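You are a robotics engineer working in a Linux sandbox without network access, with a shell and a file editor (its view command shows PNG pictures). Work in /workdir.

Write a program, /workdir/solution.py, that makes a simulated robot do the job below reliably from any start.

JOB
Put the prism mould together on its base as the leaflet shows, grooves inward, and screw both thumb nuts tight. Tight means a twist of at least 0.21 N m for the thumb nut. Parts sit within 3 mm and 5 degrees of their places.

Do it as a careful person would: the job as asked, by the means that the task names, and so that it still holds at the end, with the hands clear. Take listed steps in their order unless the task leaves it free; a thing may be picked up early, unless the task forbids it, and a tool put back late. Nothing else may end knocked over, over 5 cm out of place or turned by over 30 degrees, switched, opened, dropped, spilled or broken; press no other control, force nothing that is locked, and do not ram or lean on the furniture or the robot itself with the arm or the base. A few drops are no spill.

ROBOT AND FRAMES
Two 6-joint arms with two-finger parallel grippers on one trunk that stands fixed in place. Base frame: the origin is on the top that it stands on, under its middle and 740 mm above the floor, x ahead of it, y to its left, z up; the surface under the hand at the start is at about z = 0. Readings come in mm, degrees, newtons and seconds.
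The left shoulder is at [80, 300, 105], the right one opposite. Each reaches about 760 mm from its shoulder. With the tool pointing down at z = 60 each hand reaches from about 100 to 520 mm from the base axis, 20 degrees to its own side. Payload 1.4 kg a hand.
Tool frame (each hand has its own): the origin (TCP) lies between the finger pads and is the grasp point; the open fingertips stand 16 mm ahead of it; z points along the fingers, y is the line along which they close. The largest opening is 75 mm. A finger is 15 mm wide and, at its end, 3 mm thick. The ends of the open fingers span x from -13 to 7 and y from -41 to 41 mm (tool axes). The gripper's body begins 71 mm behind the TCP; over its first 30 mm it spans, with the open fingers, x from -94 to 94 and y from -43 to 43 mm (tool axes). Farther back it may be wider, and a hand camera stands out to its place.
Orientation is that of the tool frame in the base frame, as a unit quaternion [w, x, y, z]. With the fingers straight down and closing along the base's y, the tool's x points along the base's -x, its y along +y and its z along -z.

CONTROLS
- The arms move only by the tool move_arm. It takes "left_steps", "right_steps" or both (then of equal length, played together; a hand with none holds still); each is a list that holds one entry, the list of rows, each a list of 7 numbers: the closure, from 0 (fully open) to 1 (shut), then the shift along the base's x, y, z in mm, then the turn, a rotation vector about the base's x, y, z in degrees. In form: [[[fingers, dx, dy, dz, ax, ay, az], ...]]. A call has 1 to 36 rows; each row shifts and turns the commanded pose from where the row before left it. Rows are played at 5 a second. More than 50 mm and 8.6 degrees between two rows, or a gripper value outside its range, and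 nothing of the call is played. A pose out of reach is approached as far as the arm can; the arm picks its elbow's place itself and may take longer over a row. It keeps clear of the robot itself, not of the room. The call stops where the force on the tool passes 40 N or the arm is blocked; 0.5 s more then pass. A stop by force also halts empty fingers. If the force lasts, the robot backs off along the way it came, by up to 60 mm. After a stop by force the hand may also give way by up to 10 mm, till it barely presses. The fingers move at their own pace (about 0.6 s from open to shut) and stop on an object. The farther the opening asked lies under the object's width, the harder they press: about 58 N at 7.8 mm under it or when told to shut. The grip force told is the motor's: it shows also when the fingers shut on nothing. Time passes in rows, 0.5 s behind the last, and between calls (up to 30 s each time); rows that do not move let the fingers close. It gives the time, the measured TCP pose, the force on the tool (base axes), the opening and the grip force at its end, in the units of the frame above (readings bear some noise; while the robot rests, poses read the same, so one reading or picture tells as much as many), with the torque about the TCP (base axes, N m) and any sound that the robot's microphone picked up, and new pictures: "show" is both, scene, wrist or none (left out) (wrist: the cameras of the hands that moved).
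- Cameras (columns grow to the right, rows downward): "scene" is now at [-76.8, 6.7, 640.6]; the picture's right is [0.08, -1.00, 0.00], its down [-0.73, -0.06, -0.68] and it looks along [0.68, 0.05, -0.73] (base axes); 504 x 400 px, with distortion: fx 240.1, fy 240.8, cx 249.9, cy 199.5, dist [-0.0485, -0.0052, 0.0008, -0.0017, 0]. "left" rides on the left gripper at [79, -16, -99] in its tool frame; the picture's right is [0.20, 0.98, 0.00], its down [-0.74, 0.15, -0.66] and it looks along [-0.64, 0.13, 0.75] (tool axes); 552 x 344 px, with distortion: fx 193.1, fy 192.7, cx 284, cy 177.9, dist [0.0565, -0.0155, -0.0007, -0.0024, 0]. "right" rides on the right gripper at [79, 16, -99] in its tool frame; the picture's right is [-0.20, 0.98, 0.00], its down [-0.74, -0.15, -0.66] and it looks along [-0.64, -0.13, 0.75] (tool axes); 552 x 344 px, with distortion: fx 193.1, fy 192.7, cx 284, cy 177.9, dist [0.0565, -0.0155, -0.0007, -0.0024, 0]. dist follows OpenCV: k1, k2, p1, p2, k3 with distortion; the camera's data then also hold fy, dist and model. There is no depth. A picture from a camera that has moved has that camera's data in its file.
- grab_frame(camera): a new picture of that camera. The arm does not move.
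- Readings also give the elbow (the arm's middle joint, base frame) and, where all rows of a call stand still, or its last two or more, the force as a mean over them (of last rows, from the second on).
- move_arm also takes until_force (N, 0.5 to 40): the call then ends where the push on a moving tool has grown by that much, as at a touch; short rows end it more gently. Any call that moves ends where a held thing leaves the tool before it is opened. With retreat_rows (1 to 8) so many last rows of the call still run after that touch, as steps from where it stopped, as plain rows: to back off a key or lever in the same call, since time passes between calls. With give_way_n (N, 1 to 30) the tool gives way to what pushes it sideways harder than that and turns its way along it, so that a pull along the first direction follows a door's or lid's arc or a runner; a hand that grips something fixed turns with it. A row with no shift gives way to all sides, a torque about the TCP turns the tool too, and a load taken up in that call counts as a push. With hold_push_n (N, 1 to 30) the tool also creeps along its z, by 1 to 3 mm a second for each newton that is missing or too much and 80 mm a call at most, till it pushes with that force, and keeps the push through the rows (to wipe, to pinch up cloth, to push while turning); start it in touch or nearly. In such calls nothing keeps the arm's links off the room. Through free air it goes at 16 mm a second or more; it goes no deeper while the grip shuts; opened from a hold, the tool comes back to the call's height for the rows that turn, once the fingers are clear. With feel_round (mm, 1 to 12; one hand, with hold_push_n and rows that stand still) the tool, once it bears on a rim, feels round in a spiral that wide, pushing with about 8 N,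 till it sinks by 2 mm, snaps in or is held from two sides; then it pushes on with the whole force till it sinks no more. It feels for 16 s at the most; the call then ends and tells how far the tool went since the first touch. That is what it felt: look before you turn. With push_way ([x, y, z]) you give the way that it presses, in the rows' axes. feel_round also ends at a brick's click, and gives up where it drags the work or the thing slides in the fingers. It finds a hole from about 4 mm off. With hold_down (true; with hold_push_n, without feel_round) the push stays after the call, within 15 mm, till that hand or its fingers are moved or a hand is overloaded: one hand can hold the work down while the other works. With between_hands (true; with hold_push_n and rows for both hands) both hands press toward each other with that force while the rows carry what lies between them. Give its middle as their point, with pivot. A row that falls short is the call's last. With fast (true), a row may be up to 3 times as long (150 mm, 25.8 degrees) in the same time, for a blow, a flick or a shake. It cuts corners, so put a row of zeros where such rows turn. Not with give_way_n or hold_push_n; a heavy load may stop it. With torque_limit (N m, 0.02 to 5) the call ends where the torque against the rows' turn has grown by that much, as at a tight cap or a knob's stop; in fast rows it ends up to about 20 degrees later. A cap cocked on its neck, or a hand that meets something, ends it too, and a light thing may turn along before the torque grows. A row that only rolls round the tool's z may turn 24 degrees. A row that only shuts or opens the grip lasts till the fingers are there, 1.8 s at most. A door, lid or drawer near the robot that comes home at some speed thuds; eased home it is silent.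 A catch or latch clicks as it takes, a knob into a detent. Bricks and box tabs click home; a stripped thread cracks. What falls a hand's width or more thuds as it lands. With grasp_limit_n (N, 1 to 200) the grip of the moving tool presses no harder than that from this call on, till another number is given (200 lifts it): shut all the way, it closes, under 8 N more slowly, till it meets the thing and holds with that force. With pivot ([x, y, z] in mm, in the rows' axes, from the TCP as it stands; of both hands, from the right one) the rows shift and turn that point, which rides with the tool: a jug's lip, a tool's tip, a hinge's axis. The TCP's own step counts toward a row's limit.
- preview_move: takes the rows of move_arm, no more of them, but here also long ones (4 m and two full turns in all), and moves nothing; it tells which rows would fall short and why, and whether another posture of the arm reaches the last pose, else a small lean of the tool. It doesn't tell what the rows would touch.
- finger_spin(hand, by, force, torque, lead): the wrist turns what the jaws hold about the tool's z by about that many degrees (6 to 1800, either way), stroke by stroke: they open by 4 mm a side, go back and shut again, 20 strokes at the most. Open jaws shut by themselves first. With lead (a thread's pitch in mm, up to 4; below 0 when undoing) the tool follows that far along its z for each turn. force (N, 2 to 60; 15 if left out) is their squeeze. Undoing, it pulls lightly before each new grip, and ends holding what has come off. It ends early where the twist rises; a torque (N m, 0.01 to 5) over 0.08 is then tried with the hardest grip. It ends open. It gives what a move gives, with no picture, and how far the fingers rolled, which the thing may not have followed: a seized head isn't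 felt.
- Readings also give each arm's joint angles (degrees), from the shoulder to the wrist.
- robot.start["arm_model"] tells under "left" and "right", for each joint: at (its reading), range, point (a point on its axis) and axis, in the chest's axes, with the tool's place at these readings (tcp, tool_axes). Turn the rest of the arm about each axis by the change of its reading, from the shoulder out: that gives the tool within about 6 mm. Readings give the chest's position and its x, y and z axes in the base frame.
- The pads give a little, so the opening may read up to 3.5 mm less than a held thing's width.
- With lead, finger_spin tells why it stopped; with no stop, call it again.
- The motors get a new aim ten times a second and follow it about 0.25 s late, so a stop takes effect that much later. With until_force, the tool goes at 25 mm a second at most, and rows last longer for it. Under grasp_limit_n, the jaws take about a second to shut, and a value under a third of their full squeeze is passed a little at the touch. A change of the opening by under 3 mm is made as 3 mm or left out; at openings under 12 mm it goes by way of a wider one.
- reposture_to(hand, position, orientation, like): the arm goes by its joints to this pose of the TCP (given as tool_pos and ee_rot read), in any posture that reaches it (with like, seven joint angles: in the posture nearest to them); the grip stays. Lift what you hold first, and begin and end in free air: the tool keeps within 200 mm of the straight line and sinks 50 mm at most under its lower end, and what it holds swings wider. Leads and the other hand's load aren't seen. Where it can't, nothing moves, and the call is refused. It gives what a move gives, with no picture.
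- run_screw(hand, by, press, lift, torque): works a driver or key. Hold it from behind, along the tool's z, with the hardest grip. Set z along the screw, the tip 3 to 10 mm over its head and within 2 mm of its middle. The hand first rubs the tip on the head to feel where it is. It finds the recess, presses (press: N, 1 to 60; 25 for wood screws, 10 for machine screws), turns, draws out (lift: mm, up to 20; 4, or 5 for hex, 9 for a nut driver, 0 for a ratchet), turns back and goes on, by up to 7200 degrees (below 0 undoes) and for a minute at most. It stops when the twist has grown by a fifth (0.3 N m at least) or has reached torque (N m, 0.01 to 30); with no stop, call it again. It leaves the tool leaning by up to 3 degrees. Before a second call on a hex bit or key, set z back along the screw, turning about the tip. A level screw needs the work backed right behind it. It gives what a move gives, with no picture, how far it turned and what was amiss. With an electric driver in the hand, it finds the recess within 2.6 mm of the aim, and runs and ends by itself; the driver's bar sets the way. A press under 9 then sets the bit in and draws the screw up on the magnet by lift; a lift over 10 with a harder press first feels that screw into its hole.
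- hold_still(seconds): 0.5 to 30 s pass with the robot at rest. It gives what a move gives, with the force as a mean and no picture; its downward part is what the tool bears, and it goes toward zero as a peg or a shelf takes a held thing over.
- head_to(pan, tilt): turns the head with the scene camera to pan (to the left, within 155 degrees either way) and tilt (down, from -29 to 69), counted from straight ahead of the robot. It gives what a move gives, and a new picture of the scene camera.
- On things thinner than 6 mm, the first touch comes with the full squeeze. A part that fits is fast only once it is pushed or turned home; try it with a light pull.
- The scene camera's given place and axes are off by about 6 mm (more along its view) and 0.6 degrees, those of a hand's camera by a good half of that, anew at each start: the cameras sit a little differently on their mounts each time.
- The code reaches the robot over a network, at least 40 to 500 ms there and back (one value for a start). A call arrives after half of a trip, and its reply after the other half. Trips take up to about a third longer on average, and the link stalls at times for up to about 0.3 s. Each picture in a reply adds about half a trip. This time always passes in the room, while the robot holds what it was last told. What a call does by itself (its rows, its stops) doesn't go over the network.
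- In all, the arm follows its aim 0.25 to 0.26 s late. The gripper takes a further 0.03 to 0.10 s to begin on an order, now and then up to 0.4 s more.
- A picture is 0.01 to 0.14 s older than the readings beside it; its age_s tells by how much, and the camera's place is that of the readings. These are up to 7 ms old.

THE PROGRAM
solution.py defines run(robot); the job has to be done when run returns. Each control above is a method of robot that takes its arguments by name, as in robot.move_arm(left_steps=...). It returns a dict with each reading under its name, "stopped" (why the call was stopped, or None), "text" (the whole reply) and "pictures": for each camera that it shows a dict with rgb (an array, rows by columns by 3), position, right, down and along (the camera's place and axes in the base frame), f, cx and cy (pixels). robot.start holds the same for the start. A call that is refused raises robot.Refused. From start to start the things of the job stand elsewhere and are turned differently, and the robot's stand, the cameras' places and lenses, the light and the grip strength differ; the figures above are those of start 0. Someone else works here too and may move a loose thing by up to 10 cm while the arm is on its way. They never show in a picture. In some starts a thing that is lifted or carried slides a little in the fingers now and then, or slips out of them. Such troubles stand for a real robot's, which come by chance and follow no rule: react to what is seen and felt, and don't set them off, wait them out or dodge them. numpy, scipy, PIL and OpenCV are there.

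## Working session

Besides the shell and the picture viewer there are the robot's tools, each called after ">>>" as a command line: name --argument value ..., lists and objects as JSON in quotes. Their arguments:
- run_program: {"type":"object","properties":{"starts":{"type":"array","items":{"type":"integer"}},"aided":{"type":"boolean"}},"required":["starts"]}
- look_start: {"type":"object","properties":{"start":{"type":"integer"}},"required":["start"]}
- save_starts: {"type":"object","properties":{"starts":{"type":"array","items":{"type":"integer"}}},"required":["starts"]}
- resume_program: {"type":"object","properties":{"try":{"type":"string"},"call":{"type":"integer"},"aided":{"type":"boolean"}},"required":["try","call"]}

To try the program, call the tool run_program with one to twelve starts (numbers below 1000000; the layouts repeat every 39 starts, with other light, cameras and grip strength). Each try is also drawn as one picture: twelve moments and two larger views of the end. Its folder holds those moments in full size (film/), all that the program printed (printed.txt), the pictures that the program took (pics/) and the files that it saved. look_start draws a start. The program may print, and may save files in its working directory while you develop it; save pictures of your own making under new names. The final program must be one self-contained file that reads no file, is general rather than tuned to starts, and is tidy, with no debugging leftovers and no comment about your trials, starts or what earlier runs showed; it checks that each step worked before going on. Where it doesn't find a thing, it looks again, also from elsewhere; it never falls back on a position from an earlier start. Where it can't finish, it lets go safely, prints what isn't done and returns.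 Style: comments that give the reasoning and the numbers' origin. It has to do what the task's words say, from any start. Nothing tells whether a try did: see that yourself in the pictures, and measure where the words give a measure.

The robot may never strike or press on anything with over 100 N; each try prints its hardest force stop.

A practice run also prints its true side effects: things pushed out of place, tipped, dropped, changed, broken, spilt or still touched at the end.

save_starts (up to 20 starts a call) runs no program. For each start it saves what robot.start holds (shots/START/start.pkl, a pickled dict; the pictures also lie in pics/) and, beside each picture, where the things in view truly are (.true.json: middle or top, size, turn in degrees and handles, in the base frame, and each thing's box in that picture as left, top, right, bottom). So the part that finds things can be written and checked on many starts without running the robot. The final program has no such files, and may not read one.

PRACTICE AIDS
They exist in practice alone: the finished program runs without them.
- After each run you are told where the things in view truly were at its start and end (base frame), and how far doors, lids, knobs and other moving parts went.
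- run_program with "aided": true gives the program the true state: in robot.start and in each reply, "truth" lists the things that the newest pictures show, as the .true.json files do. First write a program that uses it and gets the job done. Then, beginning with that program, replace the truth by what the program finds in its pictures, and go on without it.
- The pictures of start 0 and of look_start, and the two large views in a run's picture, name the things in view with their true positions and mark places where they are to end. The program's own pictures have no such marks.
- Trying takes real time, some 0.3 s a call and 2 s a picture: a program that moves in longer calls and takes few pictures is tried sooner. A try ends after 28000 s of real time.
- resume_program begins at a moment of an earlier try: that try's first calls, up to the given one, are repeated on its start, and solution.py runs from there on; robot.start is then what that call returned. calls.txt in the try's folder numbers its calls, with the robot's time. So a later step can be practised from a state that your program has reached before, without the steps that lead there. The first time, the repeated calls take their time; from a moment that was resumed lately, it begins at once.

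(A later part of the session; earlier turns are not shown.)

>>> run_program --starts '[2,4,5,6,7,9,10,11,13,14,16,18]' --aided true

```text
start 2: the program ran to its end; ended at 45 s after 13 calls; force stops 0; side effects: none; picture: runs/026_start2/film.png
truly, at the start (base frame, mm): prism mould base middle [307.0, 91.0, 51.0], turned -89.0 degrees; mould wall middle [240.0, 376.0, 24.0], turned -90.0 degrees; mould wall middle [290.0, 384.0, 24.0], turned -90.0 degrees; mould wall middle [340.0, 376.0, 24.0], turned -90.0 degrees; mould wall middle [390.0, 384.0, 24.0], turned -90.0 degrees; grooved end plate middle [190.0, 380.0, 24.0], turned 0.0 degrees; grooved end plate middle [188.0, -230.0, 24.0], turned 0.0 degrees; filling hopper middle [348.0, -230.0, 18.0], turned -90.0 degrees; spacer collar middle [233.0, -130.0, 16.0], turned -90.0 degrees; spacer collar middle [233.0, -195.0, 16.0], turned -90.0 degrees; thumb nut middle [233.0, -265.0, 12.0], turned -90.0 degrees; thumb nut middle [233.0, -330.0, 12.0], turned -90.0 degrees; hopper tray middle [295.0, -230.0, 6.0], turned -90.0 degrees; wall tray middle [295.0, 380.0, 6.0], turned -90.0 degrees; prism mould leaflet middle [550.0, 101.0, 133.0], turned -89.0 degrees; platform scale tare button middle [790.0, -343.0, -5.0], slid to -0.0 (shut 0.0, open 2.0)
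truly, at the end (base frame, mm): prism mould base middle [307.0, 91.0, 51.0], turned -89.0 degrees; mould wall middle [240.0, 376.0, 24.0], turned -90.0 degrees; mould wall middle [290.0, 384.0, 24.0], turned -90.0 degrees; mould wall middle [340.0, 376.0, 24.0], turned -90.0 degrees; mould wall middle [390.0, 384.0, 24.0], turned -90.0 degrees; grooved end plate middle [190.0, 380.0, 24.0], turned 0.0 degrees; grooved end plate middle [188.0, -230.0, 24.0], turned 0.0 degrees; filling hopper middle [348.0, -230.0, 18.0], turned -90.0 degrees; spacer collar middle [233.0, -130.0, 16.0], turned -90.0 degrees; spacer collar middle [233.0, -195.0, 16.0], turned -90.0 degrees; thumb nut middle [233.0, -265.0, 12.0], turned -90.0 degrees; thumb nut middle [233.0, -330.0, 12.0], turned -90.0 degrees; wall tray middle [295.0, 380.0, 6.0], turned -90.0 degrees; hopper tray middle [295.0, -230.0, 6.0], turned -90.0 degrees; chest of test sheets this monday drawer middle [325.0, -716.0, 24.0], slid to 0.0 (shut 0.0, open 260.0); delivery note middle [390.0, -715.0, 122.0], its own corners [[277.0, -654.0, 122.0], [295.0, -801.0, 122.0], [503.0, -776.0, 122.0], [485.0, -629.0, 122.0]], 100% lying open
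truly, parts that move: platform scale tare button slides from 0 (shut) to 2 (open) mm: -0 at the start, -0 to -0 on the way, -0 at the end; chest of test sheets this monday drawer slides from 0 (shut) to 260 (open) mm: 0 at the start, 0 to 0 on the way, 0 at the end; chest of test sheets this tuesday drawer slides from 0 (shut) to 260 (open) mm: 0 at the start, 0 to 0 on the way, 0 at the end
c13 t in g] for g in groups],jolts={ix(t):j for t,j in dict((a and a[0]) or {}).items()},rgb=cv2.imencode('.png',self.rgb)[1],focal=self.focal,centre=self.centre,dist=self.dist,call=job.robot.n,truth=job.robot.truth),open('looks/%03d.pkl'%n,'wb'))
                         ~~~~~~~~^^^^^
  File "/workdir/devrun.py", line 45, in snapshot
    f=io.BytesIO(); P(f).dump(job); return f.getvalue()
                    ~~~~~~~~~^^^^^
AttributeError: Can't get local object 'dropping.<locals>.act.<locals>.ins'

start 4: the program ran to its end; ended at 49 s after 13 calls; force stops 0; side effects: none; picture: runs/026_start4/film.png
truly, at the start (base frame, mm): prism mould base middle [315.0, 49.0, 51.0], turned -93.0 degrees; mould wall middle [290.0, 326.0, 24.0], turned -90.0 degrees; mould wall middle [340.0, 334.0, 24.0], turned -90.0 degrees; mould wall middle [390.0, 326.0, 24.0], turned -90.0 degrees; mould wall middle [440.0, 334.0, 24.0], turned -90.0 degrees; grooved end plate middle [240.0, 330.0, 24.0], turned 0.0 degrees; grooved end plate middle [238.0, -280.0, 24.0], turned 0.0 degrees; filling hopper middle [398.0, -280.0, 18.0], turned -90.0 degrees; spacer collar middle [287.0, -206.0, 16.0], turned 167.0 degrees; spacer collar middle [283.0, -245.0, 16.0], turned -90.0 degrees; thumb nut middle [283.0, -315.0, 12.0], turned -90.0 degrees; thumb nut middle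 [283.0, -380.0, 12.0], turned -90.0 degrees; wall tray middle [345.0, 330.0, 6.0], turned -90.0 degrees; hopper tray middle [345.0, -280.0, 6.0], turned -90.0 degrees; prism mould leaflet middle [605.0, 40.0, 133.0], turned -90.0 degrees
truly, at the end (base frame, mm): prism mould base middle [315.0, 49.0, 51.0], turned -93.0 degrees; mould wall middle [290.0, 326.0, 24.0], turned -90.0 degrees; mould wall middle [340.0, 334.0, 24.0], turned -90.0 degrees; mould wall middle [390.0, 326.0, 24.0], turned -90.0 degrees; mould wall middle [440.0, 334.0, 24.0], turned -90.0 degrees; grooved end plate middle [240.0, 330.0, 24.0], turned 0.0 degrees; grooved end plate middle [238.0, -280.0, 24.0], turned 0.0 degrees; filling hopper middle [398.0, -280.0, 18.0], turned -90.0 degrees; spacer collar middle [287.0, -206.0, 16.0], turned 167.0 degrees; spacer collar middle [283.0, -245.0, 16.0], turned -90.0 degrees; thumb nut middle [283.0, -315.0, 12.0], turned -90.0 degrees; thumb nut middle [283.0, -380.0, 12.0], turned -90.0 degrees; wall tray middle [345.0, 330.0, 6.0], turned -90.0 degrees; hopper tray middle [345.0, -280.0, 6.0], turned -90.0 degrees; chest of test sheets this monday drawer middle [375.0, -766.0, 24.0], slid to 0.0 (shut 0.0, open 260.0); delivery note middle [440.0, -765.0, 122.0], its own corners [[327.0, -704.0, 122.0], [345.0, -851.0, 122.0], [553.0, -826.0, 122.0], [535.0, -679.0, 122.0]], 100% lying open
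truly, parts that move: chest of test sheets this monday drawer slides from 0 (shut) to 260 (open) mm: 0 at the start, 0 to 0 on the way, 0 at the end
c13 t in g] for g in groups],jolts={ix(t):j for t,j in dict((a and a[0]) or {}).items()},rgb=cv2.imencode('.png',self.rgb)[1],focal=self.focal,centre=self.centre,dist=self.dist,call=job.robot.n,truth=job.robot.truth),open('looks/%03d.pkl'%n,'wb'))
                         ~~~~~~~~^^^^^
  File "/workdir/devrun.py", line 45, in snapshot
    f=io.BytesIO(); P(f).dump(job); return f.getvalue()
                    ~~~~~~~~~^^^^^
AttributeError: Can't get local object 'dropping.<locals>.act.<locals>.ins'

start 5: the program ran to its end; ended at 45 s after 13 calls; force stops 0; side effects: none; picture: runs/026_start5/film.png
truly, at the start (base frame, mm): prism mould base middle [311.0, 51.0, 51.0], turned -92.0 degrees; mould wall middle [290.0, 326.0, 24.0], turned -90.0 degrees; mould wall middle [340.0, 334.0, 24.0], turned -90.0 degrees; mould wall middle [390.0, 326.0, 24.0], turned -90.0 degrees; mould wall middle [440.0, 334.0, 24.0], turned -90.0 degrees; grooved end plate middle [240.0, 330.0, 24.0], turned 0.0 degrees; grooved end plate middle [238.0, -280.0, 24.0], turned 0.0 degrees; filling hopper middle [398.0, -280.0, 18.0], turned -90.0 degrees; spacer collar middle [283.0, -180.0, 16.0], turned -90.0 degrees; spacer collar middle [283.0, -245.0, 16.0], turned -90.0 degrees; thumb nut middle [283.0, -315.0, 12.0], turned -90.0 degrees; thumb nut middle [283.0, -380.0, 12.0], turned -90.0 degrees; wall tray middle [345.0, 330.0, 6.0], turned -90.0 degrees; hopper tray middle [345.0, -280.0, 6.0], turned -90.0 degrees; prism mould leaflet middle [605.0, 40.0, 133.0], turned -90.0 degrees
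truly, at the end (base frame, mm): prism mould base middle [311.0, 51.0, 51.0], turned -92.0 degrees; mould wall middle [290.0, 326.0, 24.0], turned -90.0 degrees; mould wall middle [340.0, 334.0, 24.0], turned -90.0 degrees; mould wall middle [390.0, 326.0, 24.0], turned -90.0 degrees; mould wall middle [440.0, 334.0, 24.0], turned -90.0 degrees; grooved end plate middle [240.0, 330.0, 24.0], turned 0.0 degrees; grooved end plate middle [238.0, -280.0, 24.0], turned 0.0 degrees; filling hopper middle [398.0, -280.0, 18.0], turned -90.0 degrees; spacer collar middle [283.0, -180.0, 16.0], turned -90.0 degrees; spacer collar middle [283.0, -245.0, 16.0], turned -90.0 degrees; thumb nut middle [283.0, -315.0, 12.0], turned -90.0 degrees; thumb nut middle [283.0, -380.0, 12.0], turned -90.0 degrees; wall tray middle [345.0, 330.0, 6.0], turned -90.0 degrees; hopper tray middle [345.0, -280.0, 6.0], turned -90.0 degrees; chest of test sheets this monday drawer middle [375.0, -766.0, 24.0], slid to 0.0 (shut 0.0, open 260.0); delivery note middle [440.0, -765.0, 122.0], its own corners [[327.0, -704.0, 122.0], [345.0, -851.0, 122.0], [553.0, -826.0, 122.0], [535.0, -679.0, 122.0]], 100% lying open
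truly, parts that move: chest of test sheets this monday drawer slides from 0 (shut) to 260 (open) mm: 0 at the start, 0 to 0 on the way, 0 at the end
c13 t in g] for g in groups],jolts={ix(t):j for t,j in dict((a and a[0]) or {}).items()},rgb=cv2.imencode('.png',self.rgb)[1],focal=self.focal,centre=self.centre,dist=self.dist,call=job.robot.n,truth=job.robot.truth),open('looks/%03d.pkl'%n,'wb'))
                         ~~~~~~~~^^^^^
  File "/workdir/devrun.py", line 45, in snapshot
    f=io.BytesIO(); P(f).dump(job); return f.getvalue()
                    ~~~~~~~~~^^^^^
AttributeError: Can't get local object 'dropping.<locals>.act.<locals>.ins'

start 6: the program ran to its end; ended at 47 s after 13 calls; force stops 0; side effects: none; picture: runs/026_start6/film.png
truly, at the start (base frame, mm): prism mould base middle [311.0, 48.0, 51.0], turned -88.0 degrees; mould wall middle [290.0, 326.0, 24.0], turned -90.0 degrees; mould wall middle [340.0, 334.0, 24.0], turned -90.0 degrees; mould wall middle [390.0, 326.0, 24.0], turned -90.0 degrees; mould wall middle [440.0, 334.0, 24.0], turned -90.0 degrees; grooved end plate middle [240.0, 330.0, 24.0], turned 0.0 degrees; grooved end plate middle [238.0, -280.0, 24.0], turned 0.0 degrees; filling hopper middle [398.0, -280.0, 18.0], turned -90.0 degrees; spacer collar middle [273.0, -197.0, 16.0], turned 28.0 degrees; spacer collar middle [283.0, -245.0, 16.0], turned -90.0 degrees; thumb nut middle [283.0, -315.0, 12.0], turned -90.0 degrees; thumb nut middle [283.0, -380.0, 12.0], turned -90.0 degrees; wall tray middle [345.0, 330.0, 6.0], turned -90.0 degrees; hopper tray middle [345.0, -280.0, 6.0], turned -90.0 degrees; prism mould leaflet middle [601.0, 21.0, 133.0], turned -90.0 degrees
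truly, at the end (base frame, mm): prism mould base middle [311.0, 48.0, 51.0], turned -88.0 degrees; mould wall middle [290.0, 326.0, 24.0], turned -90.0 degrees; mould wall middle [340.0, 334.0, 24.0], turned -90.0 degrees; mould wall middle [390.0, 326.0, 24.0], turned -90.0 degrees; mould wall middle [440.0, 334.0, 24.0], turned -90.0 degrees; grooved end plate middle [240.0, 330.0, 24.0], turned 0.0 degrees; grooved end plate middle [238.0, -280.0, 24.0], turned 0.0 degrees; filling hopper middle [398.0, -280.0, 18.0], turned -90.0 degrees; spacer collar middle [273.0, -197.0, 16.0], turned 28.0 degrees; spacer collar middle [283.0, -245.0, 16.0], turned -90.0 degrees; thumb nut middle [283.0, -315.0, 12.0], turned -90.0 degrees; thumb nut middle [283.0, -380.0, 12.0], turned -90.0 degrees; wall tray middle [345.0, 330.0, 6.0], turned -90.0 degrees; hopper tray middle [345.0, -280.0, 6.0], turned -90.0 degrees; chest of test sheets this monday drawer middle [375.0, -766.0, 24.0], slid to 0.0 (shut 0.0, open 260.0); delivery note middle [440.0, -765.0, 122.0], its own corners [[327.0, -704.0, 122.0], [345.0, -851.0, 122.0], [553.0, -826.0, 122.0], [535.0, -679.0, 122.0]], 100% lying open
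truly, parts that move: chest of test sheets this monday drawer slides from 0 (shut) to 260 (open) mm: 0 at the start, 0 to 0 on the way, 0 at the end
c13 t in g] for g in groups],jolts={ix(t):j for t,j in dict((a and a[0]) or {}).items()},rgb=cv2.imencode('.png',self.rgb)[1],focal=self.focal,centre=self.centre,dist=self.dist,call=job.robot.n,truth=job.robot.truth),open('looks/%03d.pkl'%n,'wb'))
                         ~~~~~~~~^^^^^
  File "/workdir/devrun.py", line 45, in snapshot
    f=io.BytesIO(); P(f).dump(job); return f.getvalue()
                    ~~~~~~~~~^^^^^
AttributeError: Can't get local object 'dropping.<locals>.act.<locals>.ins'

start 7: the program ran to its end; ended at 202 s after 90 calls; force stops 0; side effects: none; picture: runs/026_start7/film.png
truly, at the start (base frame, mm): prism mould base middle [282.0, 86.0, 51.0], turned -90.0 degrees; mould wall middle [240.0, 376.0, 24.0], turned -90.0 degrees; mould wall middle [290.0, 384.0, 24.0], turned -90.0 degrees; mould wall middle [340.0, 376.0, 24.0], turned -90.0 degrees; mould wall middle [390.0, 384.0, 24.0], turned -90.0 degrees; grooved end plate middle [190.0, 380.0, 24.0], turned 0.0 degrees; grooved end plate middle [188.0, -230.0, 24.0], turned 0.0 degrees; filling hopper middle [348.0, -230.0, 18.0], turned -90.0 degrees; spacer collar middle [242.0, -122.0, 16.0], turned -67.0 degrees; spacer collar middle [233.0, -195.0, 16.0], turned -90.0 degrees; thumb nut middle [233.0, -265.0, 12.0], turned -90.0 degrees; thumb nut middle [233.0, -330.0, 12.0], turned -90.0 degrees; hopper tray middle [295.0, -230.0, 6.0], turned -90.0 degrees; wall tray middle [295.0, 380.0, 6.0], turned -90.0 degrees; prism mould leaflet middle [555.0, 90.0, 133.0], turned -90.0 degrees; platform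 scale tare button middle [790.0, -343.0, -5.0], slid to -0.0 (shut 0.0, open 2.0)
truly, at the end (base frame, mm): prism mould base middle [282.0, 86.0, 51.0], turned -90.0 degrees; mould wall middle [240.0, 376.0, 24.0], turned -90.0 degrees; mould wall middle [290.0, 384.0, 24.0], turned -90.0 degrees; mould wall middle [340.0, 376.0, 24.0], turned -90.0 degrees; mould wall middle [390.0, 384.0, 24.0], turned -90.0 degrees; grooved end plate middle [281.0, 172.0, 30.0], turned 90.0 degrees; grooved end plate middle [282.0, 0.0, 30.0], turned -90.0 degrees; filling hopper middle [348.0, -230.0, 18.0], turned -90.0 degrees; spacer collar middle [242.0, -122.0, 16.0], turned -67.0 degrees; spacer collar middle [233.0, -195.0, 16.0], turned -90.0 degrees; thumb nut middle [233.0, -265.0, 12.0], turned -90.0 degrees; thumb nut middle [233.0, -330.0, 12.0], turned -90.0 degrees; wall tray middle [295.0, 380.0, 6.0], turned -90.0 degrees; hopper tray middle [295.0, -230.0, 6.0], turned -90.0 degrees; chest of test sheets this monday drawer middle [325.0, -716.0, 24.0], slid to 0.0 (shut 0.0, open 260.0); delivery note middle [390.0, -715.0, 122.0], its own corners [[277.0, -654.0, 122.0], [295.0, -801.0, 122.0], [503.0, -776.0, 122.0], [485.0, -629.0, 122.0]], 100% lying open
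truly, parts that move: platform scale tare button slides from 0 (shut) to 2 (open) mm: -0 at the start, -0 to -0 on the way, -0 at the end; chest of test sheets this monday drawer slides from 0 (shut) to 260 (open) mm: 0 at the start, 0 to 0 on the way, 0 at the end; chest of test sheets this tuesday drawer slides from 0 (shut) to 260 (open) mm: 0 at the start, 0 to 0 on the way, 0 at the end
c90 t in g] for g in groups],jolts={ix(t):j for t,j in dict((a and a[0]) or {}).items()},rgb=cv2.imencode('.png',self.rgb)[1],focal=self.focal,centre=self.centre,dist=self.dist,call=job.robot.n,truth=job.robot.truth),open('looks/%03d.pkl'%n,'wb'))
                         ~~~~~~~~^^^^^
  File "/workdir/devrun.py", line 45, in snapshot
    f=io.BytesIO(); P(f).dump(job); return f.getvalue()
                    ~~~~~~~~~^^^^^
AttributeError: Can't get local object 'dropping.<locals>.act.<locals>.ins'

start 9: the program ran to its end; ended at 195 s after 80 calls; force stops 0; side effects: none; picture: runs/026_start9/film.png
truly, at the start (base frame, mm): prism mould base middle [268.0, 83.0, 51.0], turned -95.0 degrees; mould wall middle [240.0, 376.0, 24.0], turned -90.0 degrees; mould wall middle [290.0, 384.0, 24.0], turned -90.0 degrees; mould wall middle [340.0, 376.0, 24.0], turned -90.0 degrees; mould wall middle [390.0, 384.0, 24.0], turned -90.0 degrees; grooved end plate middle [190.0, 380.0, 24.0], turned 0.0 degrees; grooved end plate middle [188.0, -230.0, 24.0], turned 0.0 degrees; filling hopper middle [348.0, -230.0, 18.0], turned -90.0 degrees; spacer collar middle [227.0, -112.0, 16.0], turned 35.0 degrees; spacer collar middle [233.0, -195.0, 16.0], turned -90.0 degrees; thumb nut middle [233.0, -265.0, 12.0], turned -90.0 degrees; thumb nut middle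 [233.0, -330.0, 12.0], turned -90.0 degrees; hopper tray middle [295.0, -230.0, 6.0], turned -90.0 degrees; wall tray middle [295.0, 380.0, 6.0], turned -90.0 degrees; prism mould leaflet middle [555.0, 90.0, 133.0], turned -90.0 degrees; platform scale tare button middle [790.0, -343.0, -5.0], slid to -0.0 (shut 0.0, open 2.0)
truly, at the end (base frame, mm): prism mould base middle [268.0, 83.0, 51.0], turned -95.0 degrees; mould wall middle [240.0, 376.0, 24.0], turned -90.0 degrees; mould wall middle [290.0, 384.0, 24.0], turned -90.0 degrees; mould wall middle [340.0, 376.0, 24.0], turned -90.0 degrees; mould wall middle [390.0, 384.0, 24.0], turned -90.0 degrees; grooved end plate middle [276.0, 169.0, 30.0], turned 85.0 degrees; grooved end plate middle [260.0, -2.0, 30.0], turned -95.0 degrees; filling hopper middle [348.0, -230.0, 18.0], turned -90.0 degrees; spacer collar middle [227.0, -112.0, 16.0], turned 35.0 degrees; spacer collar middle [233.0, -195.0, 16.0], turned -90.0 degrees; thumb nut middle [233.0, -265.0, 12.0], turned -90.0 degrees; thumb nut middle [233.0, -330.0, 12.0], turned -90.0 degrees; wall tray middle [295.0, 380.0, 6.0], turned -90.0 degrees; hopper tray middle [295.0, -230.0, 6.0], turned -90.0 degrees; chest of test sheets this monday drawer middle [325.0, -716.0, 24.0], slid to 0.0 (shut 0.0, open 260.0); delivery note middle [390.0, -715.0, 122.0], its own corners [[277.0, -654.0, 122.0], [295.0, -801.0, 122.0], [503.0, -776.0, 122.0], [485.0, -629.0, 122.0]], 100% lying open
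truly, parts that move: platform scale tare button slides from 0 (shut) to 2 (open) mm: -0 at the start, -0 to -0 on the way, -0 at the end; chest of test sheets this monday drawer slides from 0 (shut) to 260 (open) mm: 0 at the start, 0 to 0 on the way, 0 at the end; chest of test sheets this tuesday drawer slides from 0 (shut) to 260 (open) mm: 0 at the start, 0 to 0 on the way, 0 at the end
c80 t in g] for g in groups],jolts={ix(t):j for t,j in dict((a and a[0]) or {}).items()},rgb=cv2.imencode('.png',self.rgb)[1],focal=self.focal,centre=self.centre,dist=self.dist,call=job.robot.n,truth=job.robot.truth),open('looks/%03d.pkl'%n,'wb'))
                         ~~~~~~~~^^^^^
  File "/workdir/devrun.py", line 45, in snapshot
    f=io.BytesIO(); P(f).dump(job); return f.getvalue()
                    ~~~~~~~~~^^^^^
AttributeError: Can't get local object 'dropping.<locals>.act.<locals>.ins'

start 10: the program ran to its end; ended at 181 s after 81 calls; force stops 0; side effects: none; picture: runs/026_start10/film.png
truly, at the start (base frame, mm): prism mould base middle [277.0, 86.0, 51.0], turned -97.0 degrees; mould wall middle [240.0, 376.0, 24.0], turned -90.0 degrees; mould wall middle [290.0, 384.0, 24.0], turned -90.0 degrees; mould wall middle [340.0, 376.0, 24.0], turned -90.0 degrees; mould wall middle [390.0, 384.0, 24.0], turned -90.0 degrees; grooved end plate middle [190.0, 380.0, 24.0], turned 0.0 degrees; grooved end plate middle [188.0, -230.0, 24.0], turned 0.0 degrees; filling hopper middle [348.0, -230.0, 18.0], turned -90.0 degrees; spacer collar middle [234.0, -116.0, 16.0], turned 134.0 degrees; spacer collar middle [233.0, -195.0, 16.0], turned -90.0 degrees; thumb nut middle [233.0, -265.0, 12.0], turned -90.0 degrees; thumb nut middle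 [233.0, -330.0, 12.0], turned -90.0 degrees; hopper tray middle [295.0, -230.0, 6.0], turned -90.0 degrees; wall tray middle [295.0, 380.0, 6.0], turned -90.0 degrees; prism mould leaflet middle [555.0, 90.0, 133.0], turned -90.0 degrees; platform scale tare button middle [790.0, -343.0, -5.0], slid to -0.0 (shut 0.0, open 2.0)
truly, at the end (base frame, mm): prism mould base middle [277.0, 86.0, 51.0], turned -97.0 degrees; mould wall middle [240.0, 376.0, 24.0], turned -90.0 degrees; mould wall middle [290.0, 384.0, 24.0], turned -90.0 degrees; mould wall middle [340.0, 376.0, 24.0], turned -90.0 degrees; mould wall middle [390.0, 384.0, 24.0], turned -90.0 degrees; grooved end plate middle [287.0, 171.0, 30.0], turned 83.0 degrees; grooved end plate middle [265.0, 0.0, 30.0], turned -97.0 degrees; filling hopper middle [348.0, -230.0, 18.0], turned -90.0 degrees; spacer collar middle [234.0, -116.0, 16.0], turned 135.0 degrees; spacer collar middle [233.0, -195.0, 16.0], turned -90.0 degrees; thumb nut middle [233.0, -265.0, 12.0], turned -90.0 degrees; thumb nut middle [233.0, -330.0, 12.0], turned -90.0 degrees; wall tray middle [295.0, 380.0, 6.0], turned -90.0 degrees; hopper tray middle [295.0, -230.0, 6.0], turned -90.0 degrees; chest of test sheets this monday drawer middle [325.0, -716.0, 24.0], slid to 0.0 (shut 0.0, open 260.0); delivery note middle [390.0, -715.0, 122.0], its own corners [[277.0, -654.0, 122.0], [295.0, -801.0, 122.0], [503.0, -776.0, 122.0], [485.0, -629.0, 122.0]], 100% lying open
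truly, parts that move: platform scale tare button slides from 0 (shut) to 2 (open) mm: -0 at the start, -0 to -0 on the way, -0 at the end; chest of test sheets this monday drawer slides from 0 (shut) to 260 (open) mm: 0 at the start, 0 to 0 on the way, 0 at the end; chest of test sheets this tuesday drawer slides from 0 (shut) to 260 (open) mm: 0 at the start, 0 to 0 on the way, 0 at the end
c81 t in g] for g in groups],jolts={ix(t):j for t,j in dict((a and a[0]) or {}).items()},rgb=cv2.imencode('.png',self.rgb)[1],focal=self.focal,centre=self.centre,dist=self.dist,call=job.robot.n,truth=job.robot.truth),open('looks/%03d.pkl'%n,'wb'))
                         ~~~~~~~~^^^^^
  File "/workdir/devrun.py", line 45, in snapshot
    f=io.BytesIO(); P(f).dump(job); return f.getvalue()
                    ~~~~~~~~~^^^^^
AttributeError: Can't get local object 'dropping.<locals>.act.<locals>.ins'

start 11: the program ran to its end; ended at 178 s after 75 calls; force stops 0; side effects: none; picture: runs/026_start11/film.png
truly, at the start (base frame, mm): prism mould base middle [309.0, 38.0, 51.0], turned -87.0 degrees; mould wall middle [290.0, 326.0, 24.0], turned -90.0 degrees; mould wall middle [340.0, 334.0, 24.0], turned -90.0 degrees; mould wall middle [390.0, 326.0, 24.0], turned -90.0 degrees; mould wall middle [440.0, 334.0, 24.0], turned -90.0 degrees; grooved end plate middle [240.0, 330.0, 24.0], turned 0.0 degrees; grooved end plate middle [238.0, -280.0, 24.0], turned 0.0 degrees; filling hopper middle [398.0, -280.0, 18.0], turned -90.0 degrees; spacer collar middle [283.0, -180.0, 16.0], turned -90.0 degrees; spacer collar middle [283.0, -245.0, 16.0], turned -90.0 degrees; thumb nut middle [283.0, -315.0, 12.0], turned -90.0 degrees; thumb nut middle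 [283.0, -380.0, 12.0], turned -90.0 degrees; wall tray middle [345.0, 330.0, 6.0], turned -90.0 degrees; hopper tray middle [345.0, -280.0, 6.0], turned -90.0 degrees; prism mould leaflet middle [605.0, 40.0, 133.0], turned -90.0 degrees
truly, at the end (base frame, mm): prism mould base middle [309.0, 38.0, 51.0], turned -87.0 degrees; mould wall middle [290.0, 326.0, 24.0], turned -90.0 degrees; mould wall middle [340.0, 334.0, 24.0], turned -90.0 degrees; mould wall middle [390.0, 326.0, 24.0], turned -90.0 degrees; mould wall middle [440.0, 334.0, 24.0], turned -90.0 degrees; grooved end plate middle [304.0, 124.0, 30.0], turned 93.0 degrees; grooved end plate middle [314.0, -48.0, 30.0], turned -87.0 degrees; filling hopper middle [398.0, -280.0, 18.0], turned -90.0 degrees; spacer collar middle [283.0, -180.0, 16.0], turned -90.0 degrees; spacer collar middle [283.0, -245.0, 16.0], turned -90.0 degrees; thumb nut middle [283.0, -315.0, 12.0], turned -90.0 degrees; thumb nut middle [283.0, -380.0, 12.0], turned -90.0 degrees; wall tray middle [345.0, 330.0, 6.0], turned -90.0 degrees; hopper tray middle [345.0, -280.0, 6.0], turned -90.0 degrees; prism mould leaflet middle [605.0, 40.0, 133.0], turned -90.0 degrees; chest of test sheets this monday drawer middle [375.0, -766.0, 24.0], slid to 0.0 (shut 0.0, open 260.0)
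truly, parts that move: chest of test sheets this monday drawer slides from 0 (shut) to 260 (open) mm: 0 at the start, 0 to 0 on the way, 0 at the end
c75 t in g] for g in groups],jolts={ix(t):j for t,j in dict((a and a[0]) or {}).items()},rgb=cv2.imencode('.png',self.rgb)[1],focal=self.focal,centre=self.centre,dist=self.dist,call=job.robot.n,truth=job.robot.truth),open('looks/%03d.pkl'%n,'wb'))
                         ~~~~~~~~^^^^^
  File "/workdir/devrun.py", line 45, in snapshot
    f=io.BytesIO(); P(f).dump(job); return f.getvalue()
                    ~~~~~~~~~^^^^^
AttributeError: Can't get local object 'dropping.<locals>.act.<locals>.ins'

start 13: the program ran to its end; ended at 171 s after 72 calls; force stops 0; side effects: none; picture: runs/026_start13/film.png
truly, at the start (base frame, mm): prism mould base middle [312.0, 48.0, 51.0], turned -88.0 degrees; mould wall middle [290.0, 326.0, 24.0], turned -90.0 degrees; mould wall middle [340.0, 334.0, 24.0], turned -90.0 degrees; mould wall middle [390.0, 326.0, 24.0], turned -90.0 degrees; mould wall middle [435.0, 314.0, 24.0], turned -94.0 degrees; grooved end plate middle [240.0, 330.0, 24.0], turned 0.0 degrees; grooved end plate middle [238.0, -280.0, 24.0], turned 0.0 degrees; filling hopper middle [398.0, -280.0, 18.0], turned -90.0 degrees; spacer collar middle [283.0, -180.0, 16.0], turned -90.0 degrees; spacer collar middle [283.0, -245.0, 16.0], turned -90.0 degrees; thumb nut middle [283.0, -315.0, 12.0], turned -90.0 degrees; thumb nut middle [283.0, -380.0, 12.0], turned -90.0 degrees; hopper tray middle [345.0, -280.0, 6.0], turned -90.0 degrees; wall tray middle [345.0, 330.0, 6.0], turned -90.0 degrees; prism mould leaflet middle [605.0, 27.0, 133.0], turned -89.0 degrees
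truly, at the end (base frame, mm): prism mould base middle [312.0, 48.0, 51.0], turned -88.0 degrees; mould wall middle [290.0, 326.0, 24.0], turned -90.0 degrees; mould wall middle [340.0, 334.0, 24.0], turned -90.0 degrees; mould wall middle [390.0, 326.0, 24.0], turned -90.0 degrees; mould wall middle [435.0, 314.0, 24.0], turned -94.0 degrees; grooved end plate middle [240.0, 330.0, 24.0], turned 0.0 degrees; grooved end plate middle [238.0, -280.0, 24.0], turned 0.0 degrees; filling hopper middle [398.0, -280.0, 18.0], turned -90.0 degrees; spacer collar middle [233.0, -162.0, 14.0], turned -117.0 degrees; spacer collar middle [283.0, -246.0, 16.0], turned -91.0 degrees; thumb nut middle [285.0, -315.0, 12.0], turned -100.0 degrees; thumb nut middle [283.0, -380.0, 12.0], turned -90.0 degrees; wall tray middle [345.0, 330.0, 6.0], turned -90.0 degrees; hopper tray middle [345.0, -280.0, 6.0], turned -90.0 degrees; chest of test sheets this monday drawer middle [375.0, -766.0, 24.0], slid to 0.0 (shut 0.0, open 260.0); delivery note middle [440.0, -765.0, 122.0], its own corners [[327.0, -704.0, 122.0], [345.0, -851.0, 122.0], [553.0, -826.0, 122.0], [535.0, -679.0, 122.0]], 100% lying open
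truly, parts that move: chest of test sheets this monday drawer slides from 0 (shut) to 260 (open) mm: 0 at the start, 0 to 0 on the way, 0 at the end
c21 Trouble: tumbled
done ('collar', -1) c50
c63 Not done a pose is out of reach

start 14: the program ran to its end; ended at 434 s after 175 calls; force stops 0; side effects: none; picture: runs/026_start14/film.png
truly, at the start (base frame, mm): prism mould base middle [323.0, 77.0, 51.0], turned -93.0 degrees; mould wall middle [290.0, 376.0, 24.0], turned -90.0 degrees; mould wall middle [340.0, 384.0, 24.0], turned -90.0 degrees; mould wall middle [390.0, 376.0, 24.0], turned -90.0 degrees; mould wall middle [440.0, 384.0, 24.0], turned -90.0 degrees; grooved end plate middle [240.0, 380.0, 24.0], turned 0.0 degrees; grooved end plate middle [238.0, -230.0, 24.0], turned 0.0 degrees; filling hopper middle [398.0, -230.0, 18.0], turned -90.0 degrees; spacer collar middle [283.0, -130.0, 16.0], turned -90.0 degrees; spacer collar middle [283.0, -195.0, 16.0], turned -90.0 degrees; thumb nut middle [283.0, -265.0, 12.0], turned -90.0 degrees; thumb nut middle [283.0, -330.0, 12.0], turned -90.0 degrees; hopper tray middle [345.0, -230.0, 6.0], turned -90.0 degrees; wall tray middle [345.0, 380.0, 6.0], turned -90.0 degrees; prism mould leaflet middle [605.0, 90.0, 133.0], turned -90.0 degrees; delivery note middle [440.0, -715.0, 122.0], its own corners [[327.0, -654.0, 122.0], [345.0, -801.0, 122.0], [553.0, -776.0, 122.0], [535.0, -629.0, 122.0]], 100% lying open
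truly, at the end (base frame, mm): prism mould base middle [323.0, 77.0, 51.0], turned -93.0 degrees; mould wall middle [290.0, 376.0, 24.0], turned -90.0 degrees; mould wall middle [340.0, 384.0, 24.0], turned -90.0 degrees; mould wall middle [390.0, 376.0, 24.0], turned -90.0 degrees; mould wall middle [440.0, 384.0, 24.0], turned -90.0 degrees; grooved end plate middle [240.0, 380.0, 24.0], turned 0.0 degrees; grooved end plate middle [238.0, -230.0, 24.0], turned 0.0 degrees; filling hopper middle [398.0, -230.0, 18.0], turned -90.0 degrees; spacer collar middle [150.0, -15.0, 12.0], turned 176.0 degrees; spacer collar middle [189.0, 54.0, 10.0], turned 129.0 degrees; thumb nut middle [308.0, -255.0, 12.0], turned -98.0 degrees; thumb nut middle [282.0, -330.0, 12.0], turned -90.0 degrees; wall tray middle [345.0, 380.0, 6.0], turned -90.0 degrees; hopper tray middle [345.0, -230.0, 6.0], turned -90.0 degrees; chest of test sheets this monday drawer middle [375.0, -716.0, 24.0], slid to 0.0 (shut 0.0, open 260.0); chest of test sheets this tuesday drawer middle [375.0, -716.0, -101.0], slid to 0.0 (shut 0.0, open 260.0)
truly, parts that move: chest of test sheets this monday drawer slides from 0 (shut) to 260 (open) mm: 0 at the start, 0 to 0 on the way, 0 at the end; chest of test sheets this tuesday drawer slides from 0 (shut) to 260 (open) mm: 0 at the start, 0 to 0 on the way, 0 at the end
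c22 Trouble: tumbled
done ('collar', -1) c51
c64 Trouble: tumbled
done ('nut', -1) c98
c112 Trouble: tumbled
done ('collar', 1) c168
c173 Not done the upturned nut is not where it was expected

start 16: the program ran to its end; ended at 78 s after 31 calls; force stops 0; side effects: none; picture: runs/026_start16/film.png
truly, at the start (base frame, mm): prism mould base middle [311.0, 37.0, 51.0], turned -96.0 degrees; mould wall middle [290.0, 326.0, 24.0], turned -90.0 degrees; mould wall middle [340.0, 334.0, 24.0], turned -90.0 degrees; mould wall middle [390.0, 326.0, 24.0], turned -90.0 degrees; mould wall middle [440.0, 334.0, 24.0], turned -90.0 degrees; grooved end plate middle [240.0, 330.0, 24.0], turned 0.0 degrees; grooved end plate middle [238.0, -280.0, 24.0], turned 0.0 degrees; filling hopper middle [398.0, -280.0, 18.0], turned -90.0 degrees; spacer collar middle [283.0, -180.0, 16.0], turned -90.0 degrees; spacer collar middle [283.0, -245.0, 16.0], turned -90.0 degrees; thumb nut middle [283.0, -315.0, 12.0], turned -90.0 degrees; thumb nut middle [283.0, -380.0, 12.0], turned -90.0 degrees; wall tray middle [345.0, 330.0, 6.0], turned -90.0 degrees; hopper tray middle [345.0, -280.0, 6.0], turned -90.0 degrees; prism mould leaflet middle [605.0, 40.0, 133.0], turned -90.0 degrees
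truly, at the end (base frame, mm): prism mould base middle [311.0, 37.0, 51.0], turned -96.0 degrees; mould wall middle [290.0, 326.0, 24.0], turned -90.0 degrees; mould wall middle [340.0, 334.0, 24.0], turned -90.0 degrees; mould wall middle [390.0, 326.0, 24.0], turned -90.0 degrees; mould wall middle [440.0, 334.0, 24.0], turned -90.0 degrees; grooved end plate middle [240.0, 330.0, 24.0], turned 0.0 degrees; grooved end plate middle [238.0, -280.0, 24.0], turned 0.0 degrees; filling hopper middle [398.0, -280.0, 18.0], turned -90.0 degrees; spacer collar middle [289.0, -177.0, 16.0], turned -86.0 degrees; spacer collar middle [283.0, -245.0, 16.0], turned -90.0 degrees; thumb nut middle [283.0, -315.0, 12.0], turned -90.0 degrees; thumb nut middle [283.0, -380.0, 12.0], turned -90.0 degrees; wall tray middle [345.0, 330.0, 6.0], turned -90.0 degrees; hopper tray middle [345.0, -280.0, 6.0], turned -90.0 degrees; chest of test sheets this monday drawer middle [375.0, -766.0, 24.0], slid to 0.0 (shut 0.0, open 260.0); delivery note middle [440.0, -765.0, 122.0], its own corners [[327.0, -704.0, 122.0], [345.0, -851.0, 122.0], [553.0, -826.0, 122.0], [535.0, -679.0, 122.0]], 100% lying open
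truly, parts that move: chest of test sheets this monday drawer slides from 0 (shut) to 260 (open) mm: 0 at the start, 0 to 0 on the way, 0 at the end
c21 Not done a pose is out of reach

start 18: the program ran to its end; ended at 451 s after 182 calls; force stops 0; side effects: none; picture: runs/026_start18/film.png
truly, at the start (base frame, mm): prism mould base middle [359.0, 44.0, 51.0], turned -94.0 degrees; mould wall middle [290.0, 326.0, 24.0], turned -90.0 degrees; mould wall middle [340.0, 334.0, 24.0], turned -90.0 degrees; mould wall middle [390.0, 326.0, 24.0], turned -90.0 degrees; mould wall middle [440.0, 334.0, 24.0], turned -90.0 degrees; grooved end plate middle [240.0, 330.0, 24.0], turned 0.0 degrees; grooved end plate middle [238.0, -280.0, 24.0], turned 0.0 degrees; filling hopper middle [398.0, -280.0, 18.0], turned -90.0 degrees; spacer collar middle [283.0, -180.0, 16.0], turned -90.0 degrees; spacer collar middle [283.0, -245.0, 16.0], turned -90.0 degrees; thumb nut middle [283.0, -315.0, 12.0], turned -90.0 degrees; thumb nut middle [283.0, -380.0, 12.0], turned -90.0 degrees; wall tray middle [345.0, 330.0, 6.0], turned -90.0 degrees; hopper tray middle [345.0, -280.0, 6.0], turned -90.0 degrees; prism mould leaflet middle [605.0, 40.0, 133.0], turned -90.0 degrees
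truly, at the end (base frame, mm): prism mould base middle [359.0, 44.0, 51.0], turned -94.0 degrees; mould wall middle [290.0, 326.0, 24.0], turned -90.0 degrees; mould wall middle [340.0, 334.0, 24.0], turned -90.0 degrees; mould wall middle [390.0, 326.0, 24.0], turned -90.0 degrees; mould wall middle [440.0, 334.0, 24.0], turned -90.0 degrees; grooved end plate middle [240.0, 330.0, 24.0], turned 0.0 degrees; grooved end plate middle [238.0, -280.0, 24.0], turned 0.0 degrees; filling hopper middle [398.0, -280.0, 18.0], turned -90.0 degrees; spacer collar middle [147.0, -2.0, 12.0], turned 84.0 degrees; spacer collar middle [282.0, -245.0, 16.0], turned -69.0 degrees; thumb nut middle [216.0, -196.0, 17.0], turned 91.0 degrees; thumb nut middle [281.0, -378.0, 12.0], turned -97.0 degrees; wall tray middle [345.0, 330.0, 6.0], turned -90.0 degrees; hopper tray middle [345.0, -280.0, 6.0], turned -90.0 degrees; chest of test sheets this monday drawer middle [375.0, -766.0, 24.0], slid to 0.0 (shut 0.0, open 260.0); delivery note middle [440.0, -765.0, 122.0], its own corners [[327.0, -704.0, 122.0], [345.0, -851.0, 122.0], [553.0, -826.0, 122.0], [535.0, -679.0, 122.0]], 100% lying open
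truly, parts that move: chest of test sheets this monday drawer slides from 0 (shut) to 260 (open) mm: 0 at the start, 0 to 0 on the way, 0 at the end; chest of test sheets this tuesday drawer slides from 0 (shut) to 260 (open) mm: 0 at the start, 0 to 0 on the way, 0 at the end
c23 Trouble: tumbled
done ('collar', -1) c56
c70 Trouble: tumbled
done ('nut', -1) c107
c121 Trouble: tumbled
done ('collar', 1) c173
c180 Not done a pose is out of reach
```

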